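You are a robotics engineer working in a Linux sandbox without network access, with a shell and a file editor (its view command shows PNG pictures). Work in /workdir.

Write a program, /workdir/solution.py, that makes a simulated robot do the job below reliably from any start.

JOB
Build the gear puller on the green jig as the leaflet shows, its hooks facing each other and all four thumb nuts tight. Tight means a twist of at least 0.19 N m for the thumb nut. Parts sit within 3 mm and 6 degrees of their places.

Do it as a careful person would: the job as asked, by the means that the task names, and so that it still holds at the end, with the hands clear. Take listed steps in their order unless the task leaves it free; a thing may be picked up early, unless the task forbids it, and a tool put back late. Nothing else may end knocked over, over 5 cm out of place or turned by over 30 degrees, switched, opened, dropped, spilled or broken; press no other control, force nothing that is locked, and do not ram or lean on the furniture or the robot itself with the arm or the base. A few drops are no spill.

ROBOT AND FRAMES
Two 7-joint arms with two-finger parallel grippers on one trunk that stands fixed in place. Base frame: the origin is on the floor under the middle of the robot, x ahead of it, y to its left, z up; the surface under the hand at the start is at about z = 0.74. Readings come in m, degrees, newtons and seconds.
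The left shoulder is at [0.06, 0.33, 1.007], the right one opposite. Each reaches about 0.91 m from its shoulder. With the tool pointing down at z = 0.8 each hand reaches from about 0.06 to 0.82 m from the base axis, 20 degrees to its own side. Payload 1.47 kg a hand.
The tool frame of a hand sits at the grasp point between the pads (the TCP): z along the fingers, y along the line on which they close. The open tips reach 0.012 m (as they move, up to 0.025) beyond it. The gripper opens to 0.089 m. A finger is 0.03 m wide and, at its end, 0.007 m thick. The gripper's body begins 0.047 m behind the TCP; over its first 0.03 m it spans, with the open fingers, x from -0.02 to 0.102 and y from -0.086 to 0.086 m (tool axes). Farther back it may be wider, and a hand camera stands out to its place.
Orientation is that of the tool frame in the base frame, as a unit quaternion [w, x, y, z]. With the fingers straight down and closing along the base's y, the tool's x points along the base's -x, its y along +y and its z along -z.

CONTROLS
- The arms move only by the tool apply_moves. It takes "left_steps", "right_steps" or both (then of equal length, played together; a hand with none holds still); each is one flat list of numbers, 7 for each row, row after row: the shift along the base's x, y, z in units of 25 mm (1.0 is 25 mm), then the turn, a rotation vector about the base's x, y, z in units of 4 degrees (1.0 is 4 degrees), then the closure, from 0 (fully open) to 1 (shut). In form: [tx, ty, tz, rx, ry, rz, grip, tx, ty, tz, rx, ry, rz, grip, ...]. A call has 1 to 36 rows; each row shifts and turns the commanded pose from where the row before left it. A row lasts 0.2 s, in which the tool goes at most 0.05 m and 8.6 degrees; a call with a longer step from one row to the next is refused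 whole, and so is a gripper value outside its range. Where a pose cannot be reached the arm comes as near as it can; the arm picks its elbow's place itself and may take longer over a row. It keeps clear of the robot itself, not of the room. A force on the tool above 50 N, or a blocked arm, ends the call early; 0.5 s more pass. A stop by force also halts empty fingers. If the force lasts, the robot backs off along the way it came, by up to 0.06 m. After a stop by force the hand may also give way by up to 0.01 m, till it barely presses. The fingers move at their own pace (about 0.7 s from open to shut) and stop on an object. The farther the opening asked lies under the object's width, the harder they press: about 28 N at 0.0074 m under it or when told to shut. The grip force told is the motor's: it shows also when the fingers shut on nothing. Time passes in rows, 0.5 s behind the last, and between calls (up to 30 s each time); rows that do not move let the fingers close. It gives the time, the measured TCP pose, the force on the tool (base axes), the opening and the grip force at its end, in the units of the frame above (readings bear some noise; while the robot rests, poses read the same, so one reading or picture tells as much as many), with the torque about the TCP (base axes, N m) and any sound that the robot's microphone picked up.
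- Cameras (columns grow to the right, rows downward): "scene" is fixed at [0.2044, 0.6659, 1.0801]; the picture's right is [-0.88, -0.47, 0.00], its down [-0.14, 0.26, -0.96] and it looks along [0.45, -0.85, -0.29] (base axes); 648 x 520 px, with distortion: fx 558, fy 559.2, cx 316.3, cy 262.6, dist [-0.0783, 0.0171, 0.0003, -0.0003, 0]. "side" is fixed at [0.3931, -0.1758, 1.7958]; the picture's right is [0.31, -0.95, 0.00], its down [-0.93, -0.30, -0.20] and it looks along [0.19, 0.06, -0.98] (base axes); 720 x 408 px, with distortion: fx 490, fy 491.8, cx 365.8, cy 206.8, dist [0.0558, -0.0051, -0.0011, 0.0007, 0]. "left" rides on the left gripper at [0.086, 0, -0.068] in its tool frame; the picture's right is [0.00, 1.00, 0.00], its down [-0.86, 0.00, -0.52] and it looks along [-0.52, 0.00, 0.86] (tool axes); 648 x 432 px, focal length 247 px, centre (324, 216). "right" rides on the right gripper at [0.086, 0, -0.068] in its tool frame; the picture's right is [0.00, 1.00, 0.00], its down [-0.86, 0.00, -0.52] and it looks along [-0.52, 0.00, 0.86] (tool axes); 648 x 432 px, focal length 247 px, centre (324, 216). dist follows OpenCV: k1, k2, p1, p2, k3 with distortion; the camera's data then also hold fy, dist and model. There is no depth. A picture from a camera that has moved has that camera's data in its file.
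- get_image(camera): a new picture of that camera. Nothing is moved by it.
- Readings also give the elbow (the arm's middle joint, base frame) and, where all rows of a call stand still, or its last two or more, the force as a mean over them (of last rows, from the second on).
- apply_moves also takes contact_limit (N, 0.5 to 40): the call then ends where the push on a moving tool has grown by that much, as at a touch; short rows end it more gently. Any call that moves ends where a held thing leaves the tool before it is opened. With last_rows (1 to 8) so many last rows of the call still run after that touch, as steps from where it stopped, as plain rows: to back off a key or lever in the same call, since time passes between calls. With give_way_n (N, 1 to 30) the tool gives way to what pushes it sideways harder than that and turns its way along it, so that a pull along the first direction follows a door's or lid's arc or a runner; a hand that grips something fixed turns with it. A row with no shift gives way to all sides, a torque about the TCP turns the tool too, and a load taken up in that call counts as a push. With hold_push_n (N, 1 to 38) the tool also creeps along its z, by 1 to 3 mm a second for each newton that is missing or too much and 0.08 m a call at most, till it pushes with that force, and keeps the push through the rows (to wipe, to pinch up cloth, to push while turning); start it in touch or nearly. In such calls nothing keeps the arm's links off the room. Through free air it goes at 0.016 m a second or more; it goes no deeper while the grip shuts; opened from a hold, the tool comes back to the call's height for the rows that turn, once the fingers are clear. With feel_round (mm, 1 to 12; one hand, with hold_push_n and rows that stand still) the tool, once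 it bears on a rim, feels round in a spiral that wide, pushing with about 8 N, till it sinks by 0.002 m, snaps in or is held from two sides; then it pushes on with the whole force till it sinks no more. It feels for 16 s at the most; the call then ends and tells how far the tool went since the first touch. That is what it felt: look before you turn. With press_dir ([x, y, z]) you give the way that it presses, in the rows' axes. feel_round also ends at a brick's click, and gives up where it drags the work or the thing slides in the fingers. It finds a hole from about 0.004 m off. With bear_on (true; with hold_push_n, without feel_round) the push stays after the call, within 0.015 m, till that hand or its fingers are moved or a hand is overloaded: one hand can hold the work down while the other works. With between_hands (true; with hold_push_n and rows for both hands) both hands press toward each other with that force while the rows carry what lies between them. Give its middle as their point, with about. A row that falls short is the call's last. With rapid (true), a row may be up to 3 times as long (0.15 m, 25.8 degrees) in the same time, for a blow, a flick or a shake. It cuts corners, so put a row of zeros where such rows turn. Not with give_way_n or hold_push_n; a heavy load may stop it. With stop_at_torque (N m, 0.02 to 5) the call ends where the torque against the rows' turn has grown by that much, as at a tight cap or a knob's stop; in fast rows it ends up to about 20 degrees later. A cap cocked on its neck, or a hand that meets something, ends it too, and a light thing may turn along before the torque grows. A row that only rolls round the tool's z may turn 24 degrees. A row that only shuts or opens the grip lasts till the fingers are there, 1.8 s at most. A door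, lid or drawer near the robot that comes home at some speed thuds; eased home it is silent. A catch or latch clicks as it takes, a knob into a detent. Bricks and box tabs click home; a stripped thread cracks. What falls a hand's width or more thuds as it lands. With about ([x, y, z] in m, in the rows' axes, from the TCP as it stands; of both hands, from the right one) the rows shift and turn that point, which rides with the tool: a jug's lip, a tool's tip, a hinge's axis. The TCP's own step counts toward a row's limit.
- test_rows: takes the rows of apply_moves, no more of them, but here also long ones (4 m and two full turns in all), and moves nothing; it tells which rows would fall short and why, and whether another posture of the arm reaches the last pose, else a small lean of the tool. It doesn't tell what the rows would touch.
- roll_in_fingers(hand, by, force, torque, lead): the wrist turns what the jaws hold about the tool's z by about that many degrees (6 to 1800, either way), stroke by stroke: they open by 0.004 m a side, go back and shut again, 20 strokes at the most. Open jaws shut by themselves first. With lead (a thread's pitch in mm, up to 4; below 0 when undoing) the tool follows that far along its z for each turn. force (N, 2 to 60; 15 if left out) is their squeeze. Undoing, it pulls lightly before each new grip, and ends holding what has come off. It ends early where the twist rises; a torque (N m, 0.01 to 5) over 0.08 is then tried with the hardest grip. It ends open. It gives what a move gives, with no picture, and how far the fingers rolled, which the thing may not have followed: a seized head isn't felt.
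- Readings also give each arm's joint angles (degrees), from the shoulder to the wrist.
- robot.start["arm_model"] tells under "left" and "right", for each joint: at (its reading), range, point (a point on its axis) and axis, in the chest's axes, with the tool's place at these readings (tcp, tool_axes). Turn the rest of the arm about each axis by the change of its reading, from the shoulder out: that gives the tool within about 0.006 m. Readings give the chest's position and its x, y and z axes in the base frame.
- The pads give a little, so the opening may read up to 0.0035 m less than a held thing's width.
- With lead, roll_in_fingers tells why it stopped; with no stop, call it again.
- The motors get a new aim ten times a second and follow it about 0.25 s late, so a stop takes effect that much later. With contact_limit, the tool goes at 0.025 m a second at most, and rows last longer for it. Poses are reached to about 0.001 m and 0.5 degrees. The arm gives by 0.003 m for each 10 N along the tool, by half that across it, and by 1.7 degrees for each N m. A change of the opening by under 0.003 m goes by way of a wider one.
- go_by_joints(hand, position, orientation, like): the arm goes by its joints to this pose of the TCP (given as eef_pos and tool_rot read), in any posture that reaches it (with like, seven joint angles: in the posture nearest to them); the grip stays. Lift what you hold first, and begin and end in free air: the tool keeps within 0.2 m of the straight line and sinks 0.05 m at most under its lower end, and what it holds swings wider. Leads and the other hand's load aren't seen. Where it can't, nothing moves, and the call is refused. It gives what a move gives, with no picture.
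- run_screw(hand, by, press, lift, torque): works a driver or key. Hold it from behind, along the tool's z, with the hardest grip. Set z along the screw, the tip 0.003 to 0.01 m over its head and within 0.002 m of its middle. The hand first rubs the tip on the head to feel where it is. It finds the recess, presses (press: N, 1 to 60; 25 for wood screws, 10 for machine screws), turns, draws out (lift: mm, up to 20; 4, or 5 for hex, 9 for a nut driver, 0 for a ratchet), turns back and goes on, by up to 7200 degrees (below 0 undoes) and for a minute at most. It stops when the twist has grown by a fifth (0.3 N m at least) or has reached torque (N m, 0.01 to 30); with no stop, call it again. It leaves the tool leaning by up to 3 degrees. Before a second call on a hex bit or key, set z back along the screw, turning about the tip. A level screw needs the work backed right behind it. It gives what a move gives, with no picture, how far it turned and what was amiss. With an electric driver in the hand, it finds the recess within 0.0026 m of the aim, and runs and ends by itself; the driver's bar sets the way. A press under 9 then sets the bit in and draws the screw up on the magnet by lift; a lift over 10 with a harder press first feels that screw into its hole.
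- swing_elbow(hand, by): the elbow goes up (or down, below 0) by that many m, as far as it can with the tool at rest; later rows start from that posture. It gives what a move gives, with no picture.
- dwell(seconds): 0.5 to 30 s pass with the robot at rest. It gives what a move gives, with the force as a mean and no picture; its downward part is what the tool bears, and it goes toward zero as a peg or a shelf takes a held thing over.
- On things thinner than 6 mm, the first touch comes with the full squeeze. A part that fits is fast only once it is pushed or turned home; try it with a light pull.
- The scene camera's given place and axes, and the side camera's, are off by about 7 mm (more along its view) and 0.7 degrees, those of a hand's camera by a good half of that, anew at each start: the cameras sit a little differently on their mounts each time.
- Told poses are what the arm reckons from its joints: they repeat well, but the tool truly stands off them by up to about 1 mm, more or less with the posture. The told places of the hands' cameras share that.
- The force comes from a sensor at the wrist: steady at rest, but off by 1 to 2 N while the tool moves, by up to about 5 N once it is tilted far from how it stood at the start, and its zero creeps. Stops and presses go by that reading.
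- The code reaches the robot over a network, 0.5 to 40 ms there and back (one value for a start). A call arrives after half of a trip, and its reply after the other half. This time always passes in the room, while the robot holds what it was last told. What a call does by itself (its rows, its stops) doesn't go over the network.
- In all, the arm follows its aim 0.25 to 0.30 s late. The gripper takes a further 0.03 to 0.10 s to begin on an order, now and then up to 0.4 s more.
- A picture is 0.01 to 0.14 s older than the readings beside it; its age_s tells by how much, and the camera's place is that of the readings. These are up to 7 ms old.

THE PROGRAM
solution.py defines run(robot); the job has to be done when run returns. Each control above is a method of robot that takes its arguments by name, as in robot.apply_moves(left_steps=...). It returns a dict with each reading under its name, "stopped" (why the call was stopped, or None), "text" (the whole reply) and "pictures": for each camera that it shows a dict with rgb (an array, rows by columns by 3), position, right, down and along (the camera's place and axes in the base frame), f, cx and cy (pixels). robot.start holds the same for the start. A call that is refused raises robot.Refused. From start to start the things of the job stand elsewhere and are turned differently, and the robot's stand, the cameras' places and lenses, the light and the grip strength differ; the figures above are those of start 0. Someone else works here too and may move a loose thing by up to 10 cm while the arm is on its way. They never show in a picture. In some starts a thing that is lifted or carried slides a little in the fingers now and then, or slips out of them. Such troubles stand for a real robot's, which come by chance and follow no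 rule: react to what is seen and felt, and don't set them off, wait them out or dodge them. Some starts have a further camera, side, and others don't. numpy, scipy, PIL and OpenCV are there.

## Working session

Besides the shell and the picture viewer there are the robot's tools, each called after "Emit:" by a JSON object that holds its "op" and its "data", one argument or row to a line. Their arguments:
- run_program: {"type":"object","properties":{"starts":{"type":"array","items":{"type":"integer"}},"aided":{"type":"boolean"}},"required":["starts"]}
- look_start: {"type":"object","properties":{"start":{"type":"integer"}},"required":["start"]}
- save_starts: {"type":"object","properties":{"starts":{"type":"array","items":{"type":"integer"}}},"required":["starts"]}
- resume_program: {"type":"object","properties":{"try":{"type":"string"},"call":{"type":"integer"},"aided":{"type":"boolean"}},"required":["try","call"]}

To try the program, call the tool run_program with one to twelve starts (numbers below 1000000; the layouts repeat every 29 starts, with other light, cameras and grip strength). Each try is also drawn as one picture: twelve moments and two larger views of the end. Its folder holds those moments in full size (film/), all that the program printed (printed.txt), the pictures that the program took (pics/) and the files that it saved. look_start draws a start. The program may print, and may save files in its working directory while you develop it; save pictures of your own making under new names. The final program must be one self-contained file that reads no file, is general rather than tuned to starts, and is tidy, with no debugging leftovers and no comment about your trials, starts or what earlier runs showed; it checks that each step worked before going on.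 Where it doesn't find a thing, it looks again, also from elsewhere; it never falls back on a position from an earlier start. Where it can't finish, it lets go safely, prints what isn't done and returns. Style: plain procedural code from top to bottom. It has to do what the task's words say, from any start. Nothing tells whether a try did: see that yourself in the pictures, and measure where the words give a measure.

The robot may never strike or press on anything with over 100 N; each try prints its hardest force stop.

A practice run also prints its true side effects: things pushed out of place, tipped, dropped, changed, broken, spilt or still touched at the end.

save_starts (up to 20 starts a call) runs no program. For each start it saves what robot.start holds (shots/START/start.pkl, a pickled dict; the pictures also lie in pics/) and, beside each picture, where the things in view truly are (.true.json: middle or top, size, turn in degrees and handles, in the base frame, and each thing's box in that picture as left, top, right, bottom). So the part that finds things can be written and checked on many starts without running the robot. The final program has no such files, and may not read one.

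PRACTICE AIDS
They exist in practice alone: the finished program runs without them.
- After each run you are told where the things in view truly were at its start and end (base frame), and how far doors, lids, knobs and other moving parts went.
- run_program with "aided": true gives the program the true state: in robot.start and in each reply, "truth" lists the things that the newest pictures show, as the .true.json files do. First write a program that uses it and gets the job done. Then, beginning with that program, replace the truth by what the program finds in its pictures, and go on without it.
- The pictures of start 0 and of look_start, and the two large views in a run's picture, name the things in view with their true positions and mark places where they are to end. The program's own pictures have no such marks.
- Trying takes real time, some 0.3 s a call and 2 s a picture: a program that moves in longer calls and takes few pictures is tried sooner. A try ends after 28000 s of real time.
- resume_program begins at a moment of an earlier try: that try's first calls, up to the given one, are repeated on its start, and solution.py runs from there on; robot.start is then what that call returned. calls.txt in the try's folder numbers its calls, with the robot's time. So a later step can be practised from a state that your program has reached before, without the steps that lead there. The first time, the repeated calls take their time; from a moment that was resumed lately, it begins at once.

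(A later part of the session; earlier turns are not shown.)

```bash
cd /workdir && ls && wc -l src/*.py
```

```text
build.py
dev1.py
dev2.py
dev3.py
exp_nut.py
geo.py
jigs.pkl
kin0.py
layouts.py
lib0.py
logv.sh
look.py
mounts.pkl
off.py
pics
plansim.py
ps1.txt
ps2.txt
runs
shots
show_truth.py
solution.py
src
src_v1
start0
t1.py
view.py
  136 src/a_geometry.py
   81 src/b_shapes.py
   94 src/c_fit.py
  237 src/d_find.py
  189 src/e_arm.py
  195 src/f_plan.py
  131 src/g_stock.py
  129 src/h_handle.py
  223 src/i_seat.py
   24 src/z_debug.py
 1439 total
```

```bash
cd /workdir && cat src/a_geometry.py src/b_shapes.py src/c_fit.py
```

```text
from functools import lru_cache
from itertools import product

import cv2
import numpy as np
from scipy import fft
from scipy.spatial import ConvexHull
from scipy.spatial.transform import Rotation

MM = 0.001
UP = np.array([0.0, 0.0, 1.0])


# ---------------------------------------------------------------- poses (4 x 4 matrices)

def pose(at=(0, 0, 0), turn=(0, 0, 0)):
    """A pose from a place and a rotation vector in degrees."""
    out = np.eye(4)
    out[:3, :3] = cv2.Rodrigues(np.radians(np.array(turn, float)))[0]
    out[:3, 3] = at
    return out


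def flat(x, y, z, yaw=0.0):
    return pose((x, y, z), (0, 0, yaw))


def inverse(frame):
    out = np.eye(4)
    out[:3, :3] = frame[:3, :3].T
    out[:3, 3] = -frame[:3, :3].T @ frame[:3, 3]
    return out


def apply(frame, points):
    return np.asarray(points) @ frame[:3, :3].T + frame[:3, 3]


def shifted(frame, by):
    out = frame.copy()
    out[:3, 3] += by
    return out


def turn_between(start, end):
    """The rotation vector (degrees, outer axes) that turns one pose into another."""
    return Rotation.from_matrix(end[:3, :3] @ start[:3, :3].T).as_rotvec(degrees=True)


def azimuth(vector):
    return np.degrees(np.arctan2(vector[1], vector[0]))


def wrapped(angle, period=360):
    return (angle + period / 2) % period - period / 2


def length(vector):
    return np.linalg.norm(vector)


def unit(vector):
    return vector / np.linalg.norm(vector, axis=-1, keepdims=True)


def raised(frame, by):
    return shifted(frame, UP * by)


def swung(frame, point, angle):
    """A pose turned about the upright through a point."""
    return pose(point, UP * angle) @ pose(-point) @ frame


# ---------------------------------------------------------------- shapes, given in mm

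def arc(radius, x=0.0, y=0.0, count=24, start=0.0, span=None):
    steps = np.arange(count) * (360 / count if span is None else span / (count - 1))
    angles = np.radians(start + steps)
    return np.column_stack([x + radius * np.cos(angles), y + radius * np.sin(angles)])


def oblong(x0, x1, y0, y1):
    return np.array([[x0, y0], [x1, y0], [x1, y1], [x0, y1]], float)


def at_height(outline, z):
    return np.column_stack([outline, np.full(len(outline), z)])


def prism(outline, z0, z1):
    return np.vstack([at_height(outline, z0), at_height(outline, z1)])


def solid_shape(pieces):
    """Convex pieces as their faces' planes and their corners."""
    planes = [np.unique(ConvexHull(piece).equations.round(5), axis=0) * [1, 1, 1, MM] for piece in pieces]
    return {"solids": planes, "pieces": [piece * MM for piece in pieces], "corners": np.vstack(pieces) * MM}


def make_shape(pieces, holes=(), spacing=1.5):
    """Convex pieces and the rims of holes, as solids and as points along their edges.

    Each edge point has its direction and the normals of the two faces that meet there.
    """
    edges, shape = [], solid_shape(pieces)
    for number, piece in enumerate(pieces):
        hull = ConvexHull(piece)
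        for face, (corners, beside) in enumerate(zip(hull.simplices, hull.neighbors)):
            for k, other in enumerate(beside):
                first, second = hull.equations[face, :3], hull.equations[other, :3]
                if other > face and first @ second < 0.9999:
                    edges.append((piece[corners[k - 1]], piece[corners[k - 2]], first, second, number))
    for outline, z, normal in holes:
        rim = at_height(outline, z)
        for a, b in zip(rim, np.roll(rim, -1, axis=0)):
            edges.append((a, b, normal * UP, unit(np.cross(UP, b - a)), -1))
    rows = []
    for a, b, first, second, number in edges:
        count = max(1, round(length(b - a) / spacing))
        for share in (np.arange(count) + 0.5) / count:
            rows.append([*(a + share * (b - a)), *unit(b - a), *first, *second, length(b - a) / count, number])
    rows = np.array(rows)
    for number, solid in enumerate(shape["solids"]):
        covered = (rows[:, :3] * MM @ solid[:, :3].T + solid[:, 3]).max(axis=1) < 0.1 * MM
        rows = rows[~covered | (rows[:, 13] == number) | (rows[:, 13] < 0)]
    return {"points": rows[:, :3] * MM, "along": rows[:, 3:6], "first": rows[:, 6:9], "second": rows[:, 9:12],
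            "weight": rows[:, 12] / spacing, **shape}


def placed_shape(shape, frame):
    """The same shape, given in a frame in which it has this pose."""
    return {"weight": shape["weight"], "solids": [solid @ inverse(frame) for solid in shape["solids"]],
            "pieces": [apply(frame, piece) for piece in shape["pieces"]],
            **{key: apply(frame, shape[key]) for key in ("points", "corners")},
            **{key: shape[key] @ frame[:3, :3].T for key in ("along", "first", "second")}}


# ---------------------------------------------------------------- the parts, the jig and the gripper

TABLE = 0.74
JIG_TOP = 0.752
FAR_POCKET, NEAR_POCKET = np.array([64.5, 32.0]), np.array([15.0, 56.0])
BOLT_HEAD, BOLT_LENGTH, STRAP_THICK, LEG_THICK, NUT_HEIGHT = 5.3, 39.3, 4.0, 16.0, 15.0
RAIL_TOP = 0.755
LEAFLET_WIDTH, LEAFLET_SLOPE = 0.43, 2.7
THREAD_PITCH = 1.25


def across_x(radius, x, z):
    return np.column_stack([np.full(16, x), arc(radius, count=16) + [0, z]])


def leg_shape(hook):
    """A leg with its eye at the origin, its shank along -x and its hook towards hook * y."""
    shank = np.vstack([arc(9.3, count=17, start=-100, span=200), [[-12, 8.1], [-85, 5.3], [-85, -5.3], [-12, -8.1]]])
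    foot = np.array([[-85, 5.3], [-92.2, 19.3], [-94.6, 19.0], [-96.6, -1.8], [-91.6, -5.4], [-85, -5.3]])
    return make_shape([prism(outline * [1, hook], 0.4, 15.5) for outline in (shank, foot)], [(arc(5.1, count=16), 16, 1)])


def jig_shape():
    pieces, holes = [prism(oblong(-86, 86, -84, 84), -12, 0)], []
    for side in (1, -1):
        pieces.append(prism(oblong(-56, -44, side * 40, side * 76), 0, 4))
        for y in (45.7, 70.3):
            pieces.append(np.vstack([at_height(arc(3, -50, side * y, 12), 4), at_height(arc(2, -50, side * y, 12), 14)]))
        for x, y in (FAR_POCKET, NEAR_POCKET):
            holes.append((arc(8.78, x, side * y, 6, 30), 0, 1))
    return make_shape(pieces, holes, 2.0)


STRAP_OUTLINE = np.vstack([arc(10, 27.5, 0, 13, -90, 180), arc(10, -27.5, 0, 13, 90, 180)])
YOKE_OUTLINE = np.vstack([arc(9.8, 0, 32, 13, 5, 170), [[-13, 9.5], [-13, -9.5]],
                          arc(9.8, 0, -32, 13, 185, 170), [[13, -9.5], [13, 9.5]]])
SHAPES = {
    "bolt": make_shape([prism(arc(7.3, count=6), 0, BOLT_HEAD),
                        np.vstack([prism(arc(3.95, count=20), BOLT_HEAD, 37.3), at_height(arc(2.95, count=20), BOLT_LENGTH)])]),
    "nut": make_shape([prism(arc(11.5, count=32), 3.9, NUT_HEIGHT), prism(arc(8.6), 0, 3.9)],
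                      [(arc(4.2, count=16), NUT_HEIGHT, 1), (arc(4.2, count=16), 0, -1)]),
    "strap": make_shape([prism(STRAP_OUTLINE, 0.5, 3.5)], [(arc(4.9, x, 0, 16), 3.5, 1) for x in (27.5, -27.5)]),
    "yoke": make_shape([prism(YOKE_OUTLINE, 0.4, 15.5),
                        np.vstack([across_x(0.5, -68, 8), across_x(5.2, -58, 8), across_x(5.2, 52.2, 8)]),
                        prism(oblong(52.2, 65.7, -6.6, 6.6), 1.4, 14.6)],
                       [(arc(5.1, 0, y, 16), 16, 1) for y in (32, -32)]),
    "left leg": leg_shape(-1),
    "right leg": leg_shape(1),
    "jig": jig_shape(),
    "rest": make_shape([prism(oblong(-100, 100, -25, 25), 0, 5)] + [prism(oblong(-100, 100, y, y + 8), 5, 14.4) for y in (-20, 12)]),
}

# Ways in which a part may lie after a fall: the part's pose over the middle of its spot on the floor.
FALLEN = {"lying bolt": pose((-0.020, 0, 0.0069), (0, 94.5, 0)) @ flat(0, 0, 0, 30),
          "lying nut": pose((-0.0095, 0, 0.0116), (0, 90, 0)),
          "upturned nut": pose((0, 0, NUT_HEIGHT * MM), (0, 180, 0))}
SHAPES.update({kind: placed_shape(SHAPES[kind.split()[-1]], frame) for kind, frame in FALLEN.items()})

MOUNT = pose((0.0862, 0, -0.0676))
MOUNT[:3, :3] = np.transpose([[0, 1, 0], [-0.85587, 0, -0.5172], [-0.5172, 0, 0.85587]])
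WIDE_OPEN = 0.0889


def tip_reach(opening):
    """How far the fingertips reach beyond the TCP at this opening."""
    return np.sqrt(0.055 ** 2 - (opening / 2 - 0.009) ** 2) - 0.030


def finger_pieces(opening):
    """The fingers, their links and the palm as convex pieces, in mm in the tool's frame."""
    pad, tip = opening / 2 / MM, tip_reach(opening) / MM
    pieces = [prism(oblong(-38, 38, -60, 60), -140, -51)]
    for side in (1, -1):
        pieces.append(prism(oblong(-15.5, 15.5, side * pad, side * (pad + 7)), tip - 38, tip))
        pieces.append(prism(oblong(-8, 8, side * (pad + 1), side * (pad + 14.5)), tip - 42, tip - 14))
        pieces.append(np.vstack([at_height(oblong(-16, 16, side * (pad + 1), side * (pad + 15)), tip - 40),
                                 at_height(oblong(-16, 16, side * (pad + 3), side * (pad + 29)), tip - 58),
                                 at_height(oblong(-20, 20, side * 10, side * 58), -75)]))
    return pieces


# ---------------------------------------------------------------- fitting shapes to the edges in pictures

def to_pixels(picture, points):
    """Pixels of points that are given in the camera's frame."""
    return points[..., :2] / np.maximum(points[..., 2:], MM) * picture["f"] + picture["centre"]


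def hidden(points, eye, solids, margin):
    """Which points have one of the solids, grown by the margin, between them and the eye."""
    out = np.zeros(len(points), bool)
    for solid in solids:
        room = margin - points @ solid[:, :3].T - solid[:, 3]
        rate = (eye - points) @ solid[:, :3].T
        share = room / np.where(np.abs(rate) < 1e-9, 1e-9, rate)
        enter = np.where(rate <= -1e-9, share, 0).max(axis=1, initial=0)
        leave = np.where(rate > -1e-9, share, 1).min(axis=1, initial=1)
        out |= enter < leave
    return out


def visible_edges(picture, shape, frame, blockers):
    """The edge points that show when the shape has this pose in the camera's frame."""
    eye = inverse(frame)[:3, 3]
    sight = unit(eye - shape["points"])
    first, second = (sight * shape["first"]).sum(axis=1), (sight * shape["second"]).sum(axis=1)
    sharp = (shape["first"] * shape["second"]).sum(axis=1) < 0.6
    outline = first * second < 0
    shown = np.flatnonzero(outline | (sharp & (first > 0) & (second > 0)))
    shown = shown[~hidden(shape["points"][shown], eye, shape["solids"], -0.3 * MM)]
    seen = apply(frame, shape["points"][shown])
    pixels = to_pixels(picture, seen)
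    keep = ((pixels > 3) & (pixels < np.array(picture["rgb"].shape[1::-1]) - 4)).all(axis=1)
    for other, place in blockers:
        back = inverse(place)
        keep[keep] = ~hidden(apply(back, seen[keep]), back[:3, 3], other["solids"], 0.8 * MM)
    return shown[keep]


def find_edges(picture, shape, frame, shown, span):
    """Looks across each shown edge point for steps in colour, up to span pixels off."""
    points = shape["points"][shown]
    pixels = to_pixels(picture, apply(frame, points))
    run = to_pixels(picture, apply(frame, points + MM * shape["along"][shown])) - pixels
    along = unit(run + 1e-9)
    across = along[:, ::-1] * [1, -1]
    offsets = np.arange(-span - 1.5, span + 1.6, 0.5)
    grid = pixels[:, None] + offsets[:, None] * across[:, None]
    colour = sum(cv2.remap(picture["smooth"], (grid + side * along[:, None]).astype(np.float32), None,
                           cv2.INTER_CUBIC, borderMode=cv2.BORDER_REPLICATE) for side in (-0.8, 0, 0.8)) / 3
    step = np.linalg.norm(colour[:, 2:] - colour[:, :-2], axis=2)
    left, middle, right = step[:, :-2], step[:, 1:-1], step[:, 2:]
    peak = (middle > left) & (middle >= right)
    where = offsets[2:-2] + 0.25 * (right - left) / np.maximum(2 * middle - left - right, 1e-6)
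    contrast = middle / (colour[:, 2:-2].mean(axis=2) + 40)
    strength = np.where(peak, contrast ** 2 / (contrast ** 2 + 0.1 ** 2), 0)
    weight = shape["weight"][shown] * np.minimum(np.linalg.norm(run, axis=1), 2.0)
    return pixels, across, np.where(peak, where, 0), strength, weight


def fit(terms, spread, spans=(4, 2, 1.5)):
    """Finds the values that lay shapes on their edges in pictures.

    A term is (picture, shape, function from the values to the pose in the camera's frame, blockers).
    The values start at zero and are expected within spread. Gives the values, the share of each
    term's edges that was found, and the values' standard errors.
    """
    spread = np.array(spread, float)
    values, nudges = np.zeros(len(spread)), np.diag(spread) * 0.01
    for span in spans:
        slopes, offers, strengths, weights, owners = [], [], [], [], []
        for number, (picture, shape, frame_of, blockers) in enumerate(terms):
            frame = frame_of(values)
            shown = visible_edges(picture, shape, frame, blockers)
            if len(shown):
                pixels, across, where, strength, weight = find_edges(picture, shape, frame, shown, span)
                moved = [to_pixels(picture, apply(frame_of(values + n), shape["points"][shown])) for n in nudges]
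                slopes.append(((np.array(moved) - pixels) * across).sum(axis=2).T * 100)
                offers.append(where), strengths.append(strength), weights.append(weight)
                owners.append(np.full(len(shown), number))
        if not slopes:
            return values, np.zeros(len(terms)), spread
        slope, offer, strength, weight, owner = map(np.concatenate, (slopes, offers, strengths, weights, owners))
        change, rows = np.zeros(len(spread)), np.arange(len(slope))
        for width in np.geomspace(span * 0.6, max(0.5, span * 0.25), 5):
            support = strength * np.exp(-0.5 * ((offer - (slope @ change)[:, None]) / width) ** 2)
            best = support.argmax(axis=1)
            trust = support[rows, best] * weight
            normal = slope.T @ (slope * trust[:, None]) + np.eye(len(spread)) * 2
            change = np.linalg.solve(normal, slope.T @ (offer[rows, best] * trust) - 2 * values / spread)
        values = values + change * spread
    found = np.bincount(owner, trust, len(terms)) / np.maximum(np.bincount(owner, weight, len(terms)), 1e-6)
    return values, found, np.sqrt(2 * np.diag(np.linalg.inv(normal))) * spread
```

```bash
cd /workdir && cat src/d_find.py src/e_arm.py
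```

```text
# ---------------------------------------------------------------- finding things in the hands' pictures

FINGER_LINES = [((15.48, 46.2, 9.95), (15.48, 50.3, 9.95), 6), ((15.48, 51.7, 8.45), (15.48, 51.7, -6), 16),
                ((7.48, 58.68, -9), (7.48, 58.68, -27), 20), ((12, 44.72, 10.89), (-11, 44.72, 10.89), 20),
                ((-14.86, 44.72, 6), (-14.86, 44.72, -22), 30), ((6.48, 66, -34.2), (6.48, 78, -46.19), 30)]
CELL = 1.5 * MM


def loop(outline):
    return np.vstack([outline, outline[:1]])


def leg_looks(hook):
    outline = np.vstack([arc(9.3, count=13, start=-90, span=180), [[-85, 5.3], [-92.2, 19.3], [-94.6, 19.0], [-96.6, -1.8],
                                                                   [-91.6, -5.4], [-85, -5.3]]])
    return {"origin": 0.044, "yaws": range(0, 360, 4), "skin": at_height(oblong(-70, -20, -2, 2), 16),
            "outlines": [(15.5, loop(shape * [1, hook] + [44, 0])) for shape in (outline, arc(4.8))]}


def spindle_outline(steps):
    """The outline of a round thing on its side, from (x, radius) along it."""
    return loop(np.vstack([steps, np.array(steps[::-1]) * [1, -1]]))


# How each kind of thing looks from above: its outlines at their heights, its possible turns, points that bear its colour.
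LOOKS = {
    "bolt": {"yaws": [0], "also": (0, 20, 40), "close": (0, 20, -20), "skin": at_height(arc(1.5, count=6), 38),
             "outlines": [(4, loop(arc(7))), (39, loop(arc(3.4)))]},
    "lying bolt": {"yaws": range(0, 360, 8), "skin": at_height(oblong(-10, 12, -2, 2), 8),
                   "outlines": [(5, spindle_outline([(-20, 7), (-14.7, 7), (-14.6, 4), (19, 4)]))]},
    "nut": {"yaws": [0], "skin": at_height(arc(8, count=12), 15),
            "outlines": [(15, loop(arc(radius))) for radius in (11.5, 4.2, 4.2)]},
    "upturned nut": {"yaws": [0], "skin": at_height(arc(6.5, count=12), 15),
                     "outlines": [(11, loop(arc(11.5))), (15, loop(arc(4.2))), (15, loop(arc(4.2)))]},
    "lying nut": {"yaws": range(0, 360, 10), "skin": at_height(oblong(-3, 3, -4, 4), 22),
                  "outlines": [(12, spindle_outline([(-9.5, 8.6), (-5.6, 8.6), (-5.5, 11.5), (5.5, 11.5)]))]},
    "strap": {"yaws": range(0, 180, 5), "skin": at_height(oblong(-15, 15, -4, 4), 4),
              "outlines": [(3, loop(outline)) for outline in (STRAP_OUTLINE, arc(4.7, 27.5), arc(4.7, -27.5))]},
    "yoke": {"yaws": range(0, 180, 4), "also": (0, 180), "skin": at_height(oblong(-6, 6, -18, 18), 16),
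             "outlines": [(15.5, loop(outline)) for outline in (YOKE_OUTLINE, arc(4.8, 0, 32), arc(4.8, 0, -32))]
             + [(8, np.array([[x * 15, y], [x * 55, y]])) for x in (1, -1) for y in (5.2, -5.2)]},
    "left leg": leg_looks(-1),
    "right leg": leg_looks(1),
    "jig": {"yaws": range(-42, 43, 3), "skin": at_height(arc(78, count=12), 0), "outlines": [(0, loop(oblong(-86, 86, -84, 84)))]},
}


def family(kind):
    return kind.split()[-1]


def finger_edges():
    """The outlines of the wide open fingers, as a shape."""
    points, along = [], []
    for start, end, count in FINGER_LINES:
        for mirror in np.array([[1, 1, 1], [1, -1, 1]]):
            points += list(np.linspace(start * mirror, end * mirror, 2 * count + 1)[1::2])
            along += [unit((end * mirror - start * mirror))] * count
    facing = np.tile([1.0, 0, 0], (len(points), 1))
    return {"points": np.array(points) * MM, "along": np.array(along), "first": facing, "second": -facing,
            "weight": np.ones(len(points)), "solids": []}


def camera_mount(pictures):
    """Where the camera sits on its hand, from the open fingers in its pictures."""
    stack = np.array([picture["smooth"] for picture in pictures])
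    mount, edges = MOUNT, finger_edges()
    for blend, spans in ((stack.max(axis=0), (30, 24, 16, 10, 6, 4)), (stack.mean(axis=0), (3, 2, 1.5))):
        term = ({**pictures[0], "smooth": blend}, edges, lambda v: inverse(mount @ pose(v[:3], v[3:])), [])
        values, found, _ = fit([term], [6 * MM] * 3 + [0.5] * 3, spans)
        mount = mount @ pose(values[:3], values[3:])
    return mount, found[0]


def set_mount(picture, mount):
    """Gives a picture its camera's pose, and marks what the fingers cover."""
    pieces = finger_pieces(picture["opening"])
    clear = np.ones(picture["rgb"].shape[:2], np.float32)
    for piece in pieces:
        corners = np.clip(to_pixels(picture, apply(inverse(mount), piece * MM)), -9999, 9999)
        cv2.fillConvexPoly(clear, cv2.convexHull(corners.astype(np.int32)), 0)
    picture.update(mount=mount, view=inverse(picture["tool"] @ mount), fingers=(solid_shape(pieces), inverse(mount)),
                   clear=cv2.erode(clear, np.ones((7, 7)), borderValue=0))


def grid(window):
    """The x and y of the cells in a window (x0, x1, y0, y1), rows along x."""
    return np.meshgrid(np.arange(window[0], window[1], CELL), np.arange(window[2], window[3], CELL), indexing="ij")


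def from_above(picture, image, window, z):
    """An image in the picture's pixels, laid out on the window's cells at height z."""
    lens = np.array([[picture["f"], 0, picture["centre"][0]], [0, picture["f"], picture["centre"][1]], [0, 0, 1]])
    warp = lens @ picture["view"][:3] @ [[0, CELL, window[0]], [CELL, 0, window[2]], [0, 0, z], [0, 0, 1]]
    return cv2.warpPerspective(image, warp, grid(window)[0].shape[::-1], flags=cv2.INTER_LINEAR | cv2.WARP_INVERSE_MAP)


def slants(picture, window, z):
    """For each cell, how far it lies aside of the camera for each metre below it, as x + iy."""
    (x, y), eye = grid(window), inverse(picture["view"])[:3, 3]
    return ((x - eye[0] + 1j * (y - eye[1])) / (eye[2] - z) + 1e-9).astype(np.complex64)


def view_trust(picture, window, z):
    slant, along = slants(picture, window, z), picture["view"][2, :3]
    ahead = slant.real * along[0] + slant.imag * along[1] > along[2]
    return from_above(picture, picture["clear"], window, z) * ahead / (1 + np.abs(slant) ** 4)


def edges_of(image, rows_first, contrast):
    """Edges as complex numbers: the size is the strength, the angle twice the direction."""
    down, right = cv2.Scharr(image, -1, 0, 1) / 16, cv2.Scharr(image, -1, 1, 0) / 16
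    edge = ((down + 1j * right if rows_first else right + 1j * down) ** 2).mean(axis=2)
    return -edge / (np.abs(edge) + contrast ** 2)


def edge_field(pictures, window, z):
    """The edges that lie at height z, as all the pictures show them together."""
    total, weight = 0, 0.1
    for picture in pictures:
        trust = view_trust(picture, window, z)
        total += trust * edges_of(from_above(picture, np.log(picture["smooth"] + 25), window, z), True, 0.15)
        weight += trust
    return total / weight


def shank_field(pictures, window, floor):
    """How well the two sides of an upright bolt show over each cell."""
    total, weight = 0, 0.1
    for picture in pictures:
        plumb, (v, u) = to_pixels(picture, -picture["view"][:3, 2]), np.indices(picture["clear"].shape)
        ray = np.exp(-2j * np.arctan2(v - plumb[1], u - plumb[0]))
        upright = (edges_of(np.log(picture["smooth"] + 25), False, 0.1) * ray).real.astype(np.float32)
        sides = sum(from_above(picture, upright, window, floor + z * MM) for z in range(8, 37, 4)) / 8
        slant, (rows, columns) = slants(picture, window, floor), np.indices(sides.shape, np.float32)
        aside = 1j * slant / np.abs(slant) * np.float32(MM / CELL)
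        left, right = (cv2.remap(sides, columns + off * aside.imag, rows + off * aside.real, cv2.INTER_LINEAR) for off in (4, -4))
        trust = view_trust(picture, window, floor + 20 * MM) / (1 + (0.2 / np.maximum(np.abs(slant), 0.01)) ** 2)
        total += trust * (np.minimum(left, right) / 2 + (left + right) / 4)
        weight += trust
    return total / weight


def match_outlines(fields, outlines, yaws):
    """Slides outlines, given as (height, points in mm), over the edge fields. Gives the best score and yaw per cell."""
    rows, columns = fields[outlines[0][0]].shape
    size = [fft.next_fast_len(cells + 150) for cells in (rows, columns)]
    spectra = {z: fft.fft2(field, size) for z, field in fields.items()}
    scores = []
    for yaw in yaws:
        patterns, count = {z: np.zeros(size, np.complex64) for z in fields}, 0
        for z, outline in outlines:
            corners = (outline @ [1, 1j]) * np.exp(1j * np.radians(yaw)) * MM / CELL
            way = np.r_[0, np.abs(np.diff(corners)).cumsum()]
            points = np.interp(np.linspace(0, way[-1], int(3 * way[-1]) + 2), way, corners)
            middles, steps = (points[1:] + points[:-1]) / 2, np.diff(points)
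            cells = middles.real.round().astype(int), middles.imag.round().astype(int)
            np.add.at(patterns[z], cells, (steps / abs(steps)) ** 2)
            count += len(steps)
        total = sum(spectra[z] * fft.fft2(patterns[z]).conj() for z in fields)
        scores.append(fft.ifft2(total).real[:rows, :columns] / count)
    return np.max(scores, axis=0), np.array(yaws)[np.argmax(scores, axis=0)]


def peaks(score, yaw, window, count, apart):
    """The best matches as (score, x, y, yaw), at least the given distance apart."""
    score, out = score.copy(), []
    for _ in range(count):
        row, column = np.unravel_index(score.argmax(), score.shape)
        out.append((score[row, column], window[0] + row * CELL, window[2] + column * CELL, yaw[row, column]))
        cv2.circle(score, (int(column), int(row)), int(apart / CELL), -1, -1)
    return out


def best_views(pictures, point, count=4):
    """The pictures that show this point, the nearest first."""
    views = []
    for picture in pictures:
        seen = apply(picture["view"], point)
        u, v = to_pixels(picture, seen).astype(int)
        if 0 <= v < len(picture["clear"]) and 0 <= u < len(picture["clear"].T) and picture["clear"][v, u]:
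            views.append((length(seen), len(views), picture))
    return [picture for _, _, picture in sorted(views)[:count]]


def fit_resting(pictures, kind, place, spans=(4, 2, 1.5), others=()):
    """Slides and turns a thing about the upright until it lies on its edges. Gives its pose and the share found."""
    middle = apply(place, SHAPES[kind]["corners"].mean(axis=0))

    def moved(values):
        return shifted(swung(place, middle, values[2]), (values[0], values[1], 0))

    terms = [(picture, SHAPES[kind], lambda v, view=picture["view"]: view @ moved(v),
              [picture["fingers"]] + [(shape, picture["view"] @ frame) for shape, frame in others])
             for picture in pictures]
    values, found, _ = fit(terms, [4 * MM, 4 * MM, 15 if kind == "bolt" else 5], spans)
    return moved(values), found.mean() if len(found) else 0.0


def colour_fits(picture, kind, place):
    """Whether a thing is brass, red, green or steel, as its kind should be. The table's colour counts as white."""
    pixels = to_pixels(picture, apply(picture["view"] @ place, LOOKS[kind]["skin"] * MM)).astype(np.float32)[None]
    colours = cv2.remap(picture["smooth"], pixels, None, cv2.INTER_LINEAR, borderMode=cv2.BORDER_REPLICATE)[0]
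    red, green, blue = (np.median(colours, axis=0) + 3) / (np.median(picture["smooth"][:200:8, ::8], axis=(0, 1)) + 3)
    steel = blue > 0.6 * red
    return {"nut": not steel and green > 0.55 * red, "yoke": green < 0.6 * red, "jig": green > red,
            "leg": steel and red + green + blue < 2.4}.get(family(kind), steel)


def search(pictures, window, kind, floor, count):
    """Looks for a kind of thing on a floor. Gives what may be one, with a score."""
    looks = LOOKS[kind]
    fields = {z: edge_field(pictures, window, floor + z * MM) for z in {z for z, _ in looks["outlines"]}}
    score, yaw = match_outlines(fields, looks["outlines"], looks["yaws"])
    if kind == "bolt":
        score = np.sqrt(np.maximum(score, 0) * np.maximum(shank_field(pictures, window, floor), 0)) * 1.7
    out = []
    for match, x, y, angle in peaks(score, yaw, window, count, 15 * MM):
        views = best_views(pictures, (x, y, floor + 0.01))
        if views and match > 0.15:
            starts = [flat(x, y, floor, angle + more) @ flat(looks.get("origin", 0), 0, 0) for more in looks.get("also", [0])]
            place, _ = max((fit_resting(views, kind, start) for start in starts), key=lambda item: item[1])
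            found = np.mean([fit_resting([view], kind, place, (3, 1.5))[1] for view in views])
            if any(colour_fits(view, kind, place) for view in views):
                out.append({"kind": kind, "pose": place, "score": np.cbrt(match * found ** 2)})
    return out


def leaflet_foot(pictures, jig):
    """The pose of the leaflet's foot: the long straight edge on the table behind the jig."""
    window = (jig[0, 3] + 0.14, jig[0, 3] + 0.36, jig[1, 3] - 0.42, jig[1, 3] + 0.42)
    line = np.array([[0, -LEAFLET_WIDTH / 2], [0, LEAFLET_WIDTH / 2]]) / MM
    score, yaws = match_outlines({0: edge_field(pictures, window, TABLE)}, [(0, line)], np.arange(-12, 12.1, 0.5))
    _, x, y, yaw = peaks(score, yaws, window, 1, CELL)[0]
    return flat(x, y, TABLE, yaw)


# ---------------------------------------------------------------- moving the arms

HANDS = ("right", "left")
SIDE = {"left": 1, "right": -1}
SHOULDER = {"left": np.array([0.06, 0.33, 1.007]), "right": np.array([0.06, -0.33, 1.007])}
UPPER_ARM, FOREARM, HAND_LENGTH, WRIST_OFFSET = 0.2977, 0.3512, 0.247, 0.076
BODY_POINTS = np.array(list(product((-45, 115), (-45, 45), (-48, -100)))) * MM


def pointing(side, tilt=0.0, lean=0.0):
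    """A tool that points down, its camera towards the azimuth side, its fingers tilted that way and leaning across."""
    return pose(turn=(0, 0, side)) @ pose(turn=(0, -tilt, 0)) @ pose(turn=(180 + lean, 0, 0))


def reach(hand, tools):
    """For tool poses: the arm's length that is to spare (m) and the roll of the wrist (degrees)."""
    way, x, z = tools[..., :3, 3] - SHOULDER[hand], tools[..., :3, 0], tools[..., :3, 2]
    out = unit(way - (way * z).sum(axis=-1, keepdims=True) * z)
    spare = UPPER_ARM + FOREARM - np.linalg.norm(way - HAND_LENGTH * z - WRIST_OFFSET * out, axis=-1)
    return spare, np.degrees(np.arctan2((np.cross(out, x) * z).sum(axis=-1), (out * x).sum(axis=-1)))


def posture(hand, tool):
    """The joint angles that reach a pose with the elbow up and the hand in the plane of the arm."""
    way, z = tool[:3, 3] - SHOULDER[hand], tool[:3, 2]
    out = unit(way - (way @ z) * z)
    normal, wrist = np.cross(out, z), way - HAND_LENGTH * z - WRIST_OFFSET * out
    span = min(length(wrist), UPPER_ARM + FOREARM - 1e-6)
    rise = np.degrees(np.arccos((UPPER_ARM ** 2 + span ** 2 - FOREARM ** 2) / (2 * UPPER_ARM * span))) + 10.16
    fall = np.degrees(np.arccos((FOREARM ** 2 + span ** 2 - UPPER_ARM ** 2) / (2 * FOREARM * span))) + 12.75
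    upper, fore = (apply(pose(turn=-angle * normal), unit(wrist)) for angle in (rise, -fall))
    axes = Rotation.from_matrix(np.column_stack([np.cross(normal, upper), normal, upper]))
    first, second, third = axes.as_euler("ZYZ", degrees=True)
    if abs(third) > 90:
        first, second, third = wrapped(first + 180), -second, wrapped(third + 180)
    bend = np.degrees(np.arctan2(np.cross(fore, z) @ normal, fore @ z))
    sign = -SIDE[hand]
    return np.array([sign * first, second, sign * third, rise + fall, 0, bend, sign * reach(hand, tool)[1]])


def tool_of(job, hand):
    w, x, y, z = job["reading"][hand + "_tool_rot"]
    return pose(job["reading"][hand + "_eef_pos"], Rotation.from_quat([x, y, z, w]).as_rotvec(degrees=True))


def opening_of(job, hand):
    return job["reading"][hand + "_opening"]


def send(job, hand, poses, **options):
    """Leads the arm's aim through the poses, one to a row. Gives why the arm stopped early, or None."""
    for first in range(0, len(poses), 36):
        steps = []
        for target in poses[first:first + 36]:
            aim, job["aim"][hand] = job["aim"][hand], target
            steps += [*(target - aim)[:3, 3] / 0.025, *turn_between(aim, target) / 4, job["grip"][hand]]
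        job["reading"] = job["robot"].apply_moves(**{hand + "_steps": np.round(steps, 6).tolist()}, **options)
        log_reply(job, hand, "rows %d %s" % (len(steps) // 7, options or ""))  #DBG
        if job["reading"]["stopped"]:
            job["aim"][hand] = tool_of(job, hand)
            return job["reading"]["stopped"]
    return None


def way_between(hand, start, end, step):
    """Poses on the straight line to the end, turning the way that keeps the wrist within its range."""
    def split(tool):
        swing = Rotation.align_vectors([tool[:3, 2]], [-UP])[0].as_rotvec(degrees=True)
        side = azimuth(pose(turn=-swing)[:3, :3] @ tool[:3, 0])
        return np.r_[tool[:3, 3], swing, wrapped(side - azimuth(tool[:3, 3] - SHOULDER[hand]))]

    def poses_at(shares):
        return [pose(row[:3], row[3:6]) @ pointing(row[6] + azimuth(row[:3] - SHOULDER[hand]))
                for row in first + np.outer(shares, last - first)]

    first, last, shares = split(start), split(end), np.linspace(0, 1, 25)
    poses = poses_at(shares)
    rows = np.cumsum([0] + [max(length((b - a)[:3, 3]) / step, length(turn_between(a, b)) / 7.5) for a, b in zip(poses, poses[1:])])
    return poses_at(np.interp(np.linspace(0, rows[-1], int(rows[-1]) + 2)[1:], rows, shares))


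def move(job, hand, *targets, step=0.03):
    """Moves through free air. What the tool misses its target by is partly made up for in the next move."""
    poses = [job["aim"][hand]]
    for target in targets:
        poses += way_between(hand, poses[-1], target, step)
    stopped = send(job, hand, poses[1:])
    aim, tool = job["aim"][hand], tool_of(job, hand)
    miss, turn = (tool - aim)[:3, 3], turn_between(aim, tool)
    log(job, "   . miss", hand[0], miss / MM, turn, "spare", reach(hand, aim)[0] / MM)  #DBG
    share = 1.0 if length(miss) > 2 * MM or length(turn) > 1.5 else 0.25
    job["aim"][hand] = shifted(pose(aim[:3, 3], turn * share) @ pose(-aim[:3, 3]) @ aim, miss * share)
    return stopped


def lower(job, hand, target, step, limit):
    """Goes straight down to the target, or until the tool meets something. Gives how high above it the tool ends."""
    count = int((job["aim"][hand] - target)[2, 3] / step) + 1
    poses = [raised(target, rise) for rise in np.linspace((job["aim"][hand] - target)[2, 3], 0, max(count, 1) + 1)[1:]]
    if send(job, hand, poses, contact_limit=limit):
        job["aim"][hand] = raised(target, (tool_of(job, hand) - target)[2, 3])
    return (tool_of(job, hand) - target)[2, 3]


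def lift(job, hand, by):
    return move(job, hand, raised(job["aim"][hand], by), step=0.012)


def set_opening(job, hand, opening):
    job["grip"][hand] = float(np.clip(1 - opening / WIDE_OPEN, 0, 1))


def work_fingers(job, hand, opening):
    set_opening(job, hand, opening)
    send(job, hand, [job["aim"][hand]])


def straighten_arm(job, hand, tool):
    """Goes to a pose in free air by the joints, into the plain posture, if the arm can."""
    x, y, z, w = Rotation.from_matrix(tool[:3, :3]).as_quat().tolist()
    try:
        job["reading"] = job["robot"].go_by_joints(hand=hand, position=tool[:3, 3].tolist(), orientation=[w, x, y, z],
                                                   like=posture(hand, tool).tolist())
        job["aim"][hand] = tool_of(job, hand) if job["reading"]["stopped"] else tool
        log_reply(job, hand, "joints")  #DBG
    except job["robot"].Refused:
        log(job, "REFUSED joints", show(tool))  #DBG
        move(job, hand, tool)


def parking(hand):
    return shifted(pointing(30 * SIDE[hand]), (0.36, 0.50 * SIDE[hand], 1.05))


def is_parked(job, hand):
    return length((job["aim"][hand] - parking(hand))[:3, 3]) < 0.02


def drawn_in(job, hand, tool, height):
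    """The tool at this height or above, drawn towards its shoulder until it is in easy reach and clear of the leaflet."""
    tool = raised(tool, max(0.0, height - tool[2, 3]))
    back = unit((SHOULDER[hand] - tool[:3, 3]) * [1, 1, 0]) * 0.005
    for _ in range(80):
        ahead, _, up = apply(inverse(job["leaflet"]) @ tool, BODY_POINTS).T
        if reach(hand, tool)[0] > 0.004 and (ahead < up / LEAFLET_SLOPE - 0.025).all():
            break
        tool = shifted(tool, back)
    return tool


def crossing(job, hand, target, height):
    """The poses by which the tool goes up, over everything on the table, and to above the target."""
    start = job["aim"][hand]
    if length((target - start)[:2, 3]) < 0.012 and length(turn_between(start, target)) < 12:
        return []
    ends = [raised(tool, np.clip(height - tool[2, 3], 0, 0.06)) for tool in (start, target)]
    return [ends[0], drawn_in(job, hand, start, height), drawn_in(job, hand, target, height), ends[1]]


def park(job, hand):
    if not is_parked(job, hand):
        move(job, hand, *crossing(job, hand, parking(hand), 0.95)[:2], parking(hand), step=0.045)


def travel(job, hand, target):
    """Takes the empty hand to a pose, with the other hand out of the way."""
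    for other in HANDS:
        if other != hand:
            park(job, other)
    way = crossing(job, hand, target, 0.89)
    if way:
        move(job, hand, *way[:3], step=0.045)
        if np.abs(job["reading"][hand + "_joint angles"] - posture(hand, way[2])).max() > 15:
            straighten_arm(job, hand, way[2])
    move(job, hand, *way[3:], target)


def take_picture(job, hand):
    shot = job["robot"].get_image(camera=hand)
    job["truth"] = shot.get("truth")  #DBG
    shot = shot["pictures"][hand]
    picture = {"rgb": shot["rgb"], "smooth": cv2.GaussianBlur(shot["rgb"].astype(np.float32), (0, 0), 0.6),
               "f": shot["f"], "centre": np.array([shot["cx"], shot["cy"]]) - 0.5,
               "tool": tool_of(job, hand), "opening": opening_of(job, hand)}
    set_mount(picture, job["mount"][hand])
    log_picture(job, hand, picture)  #DBG
    return picture
```

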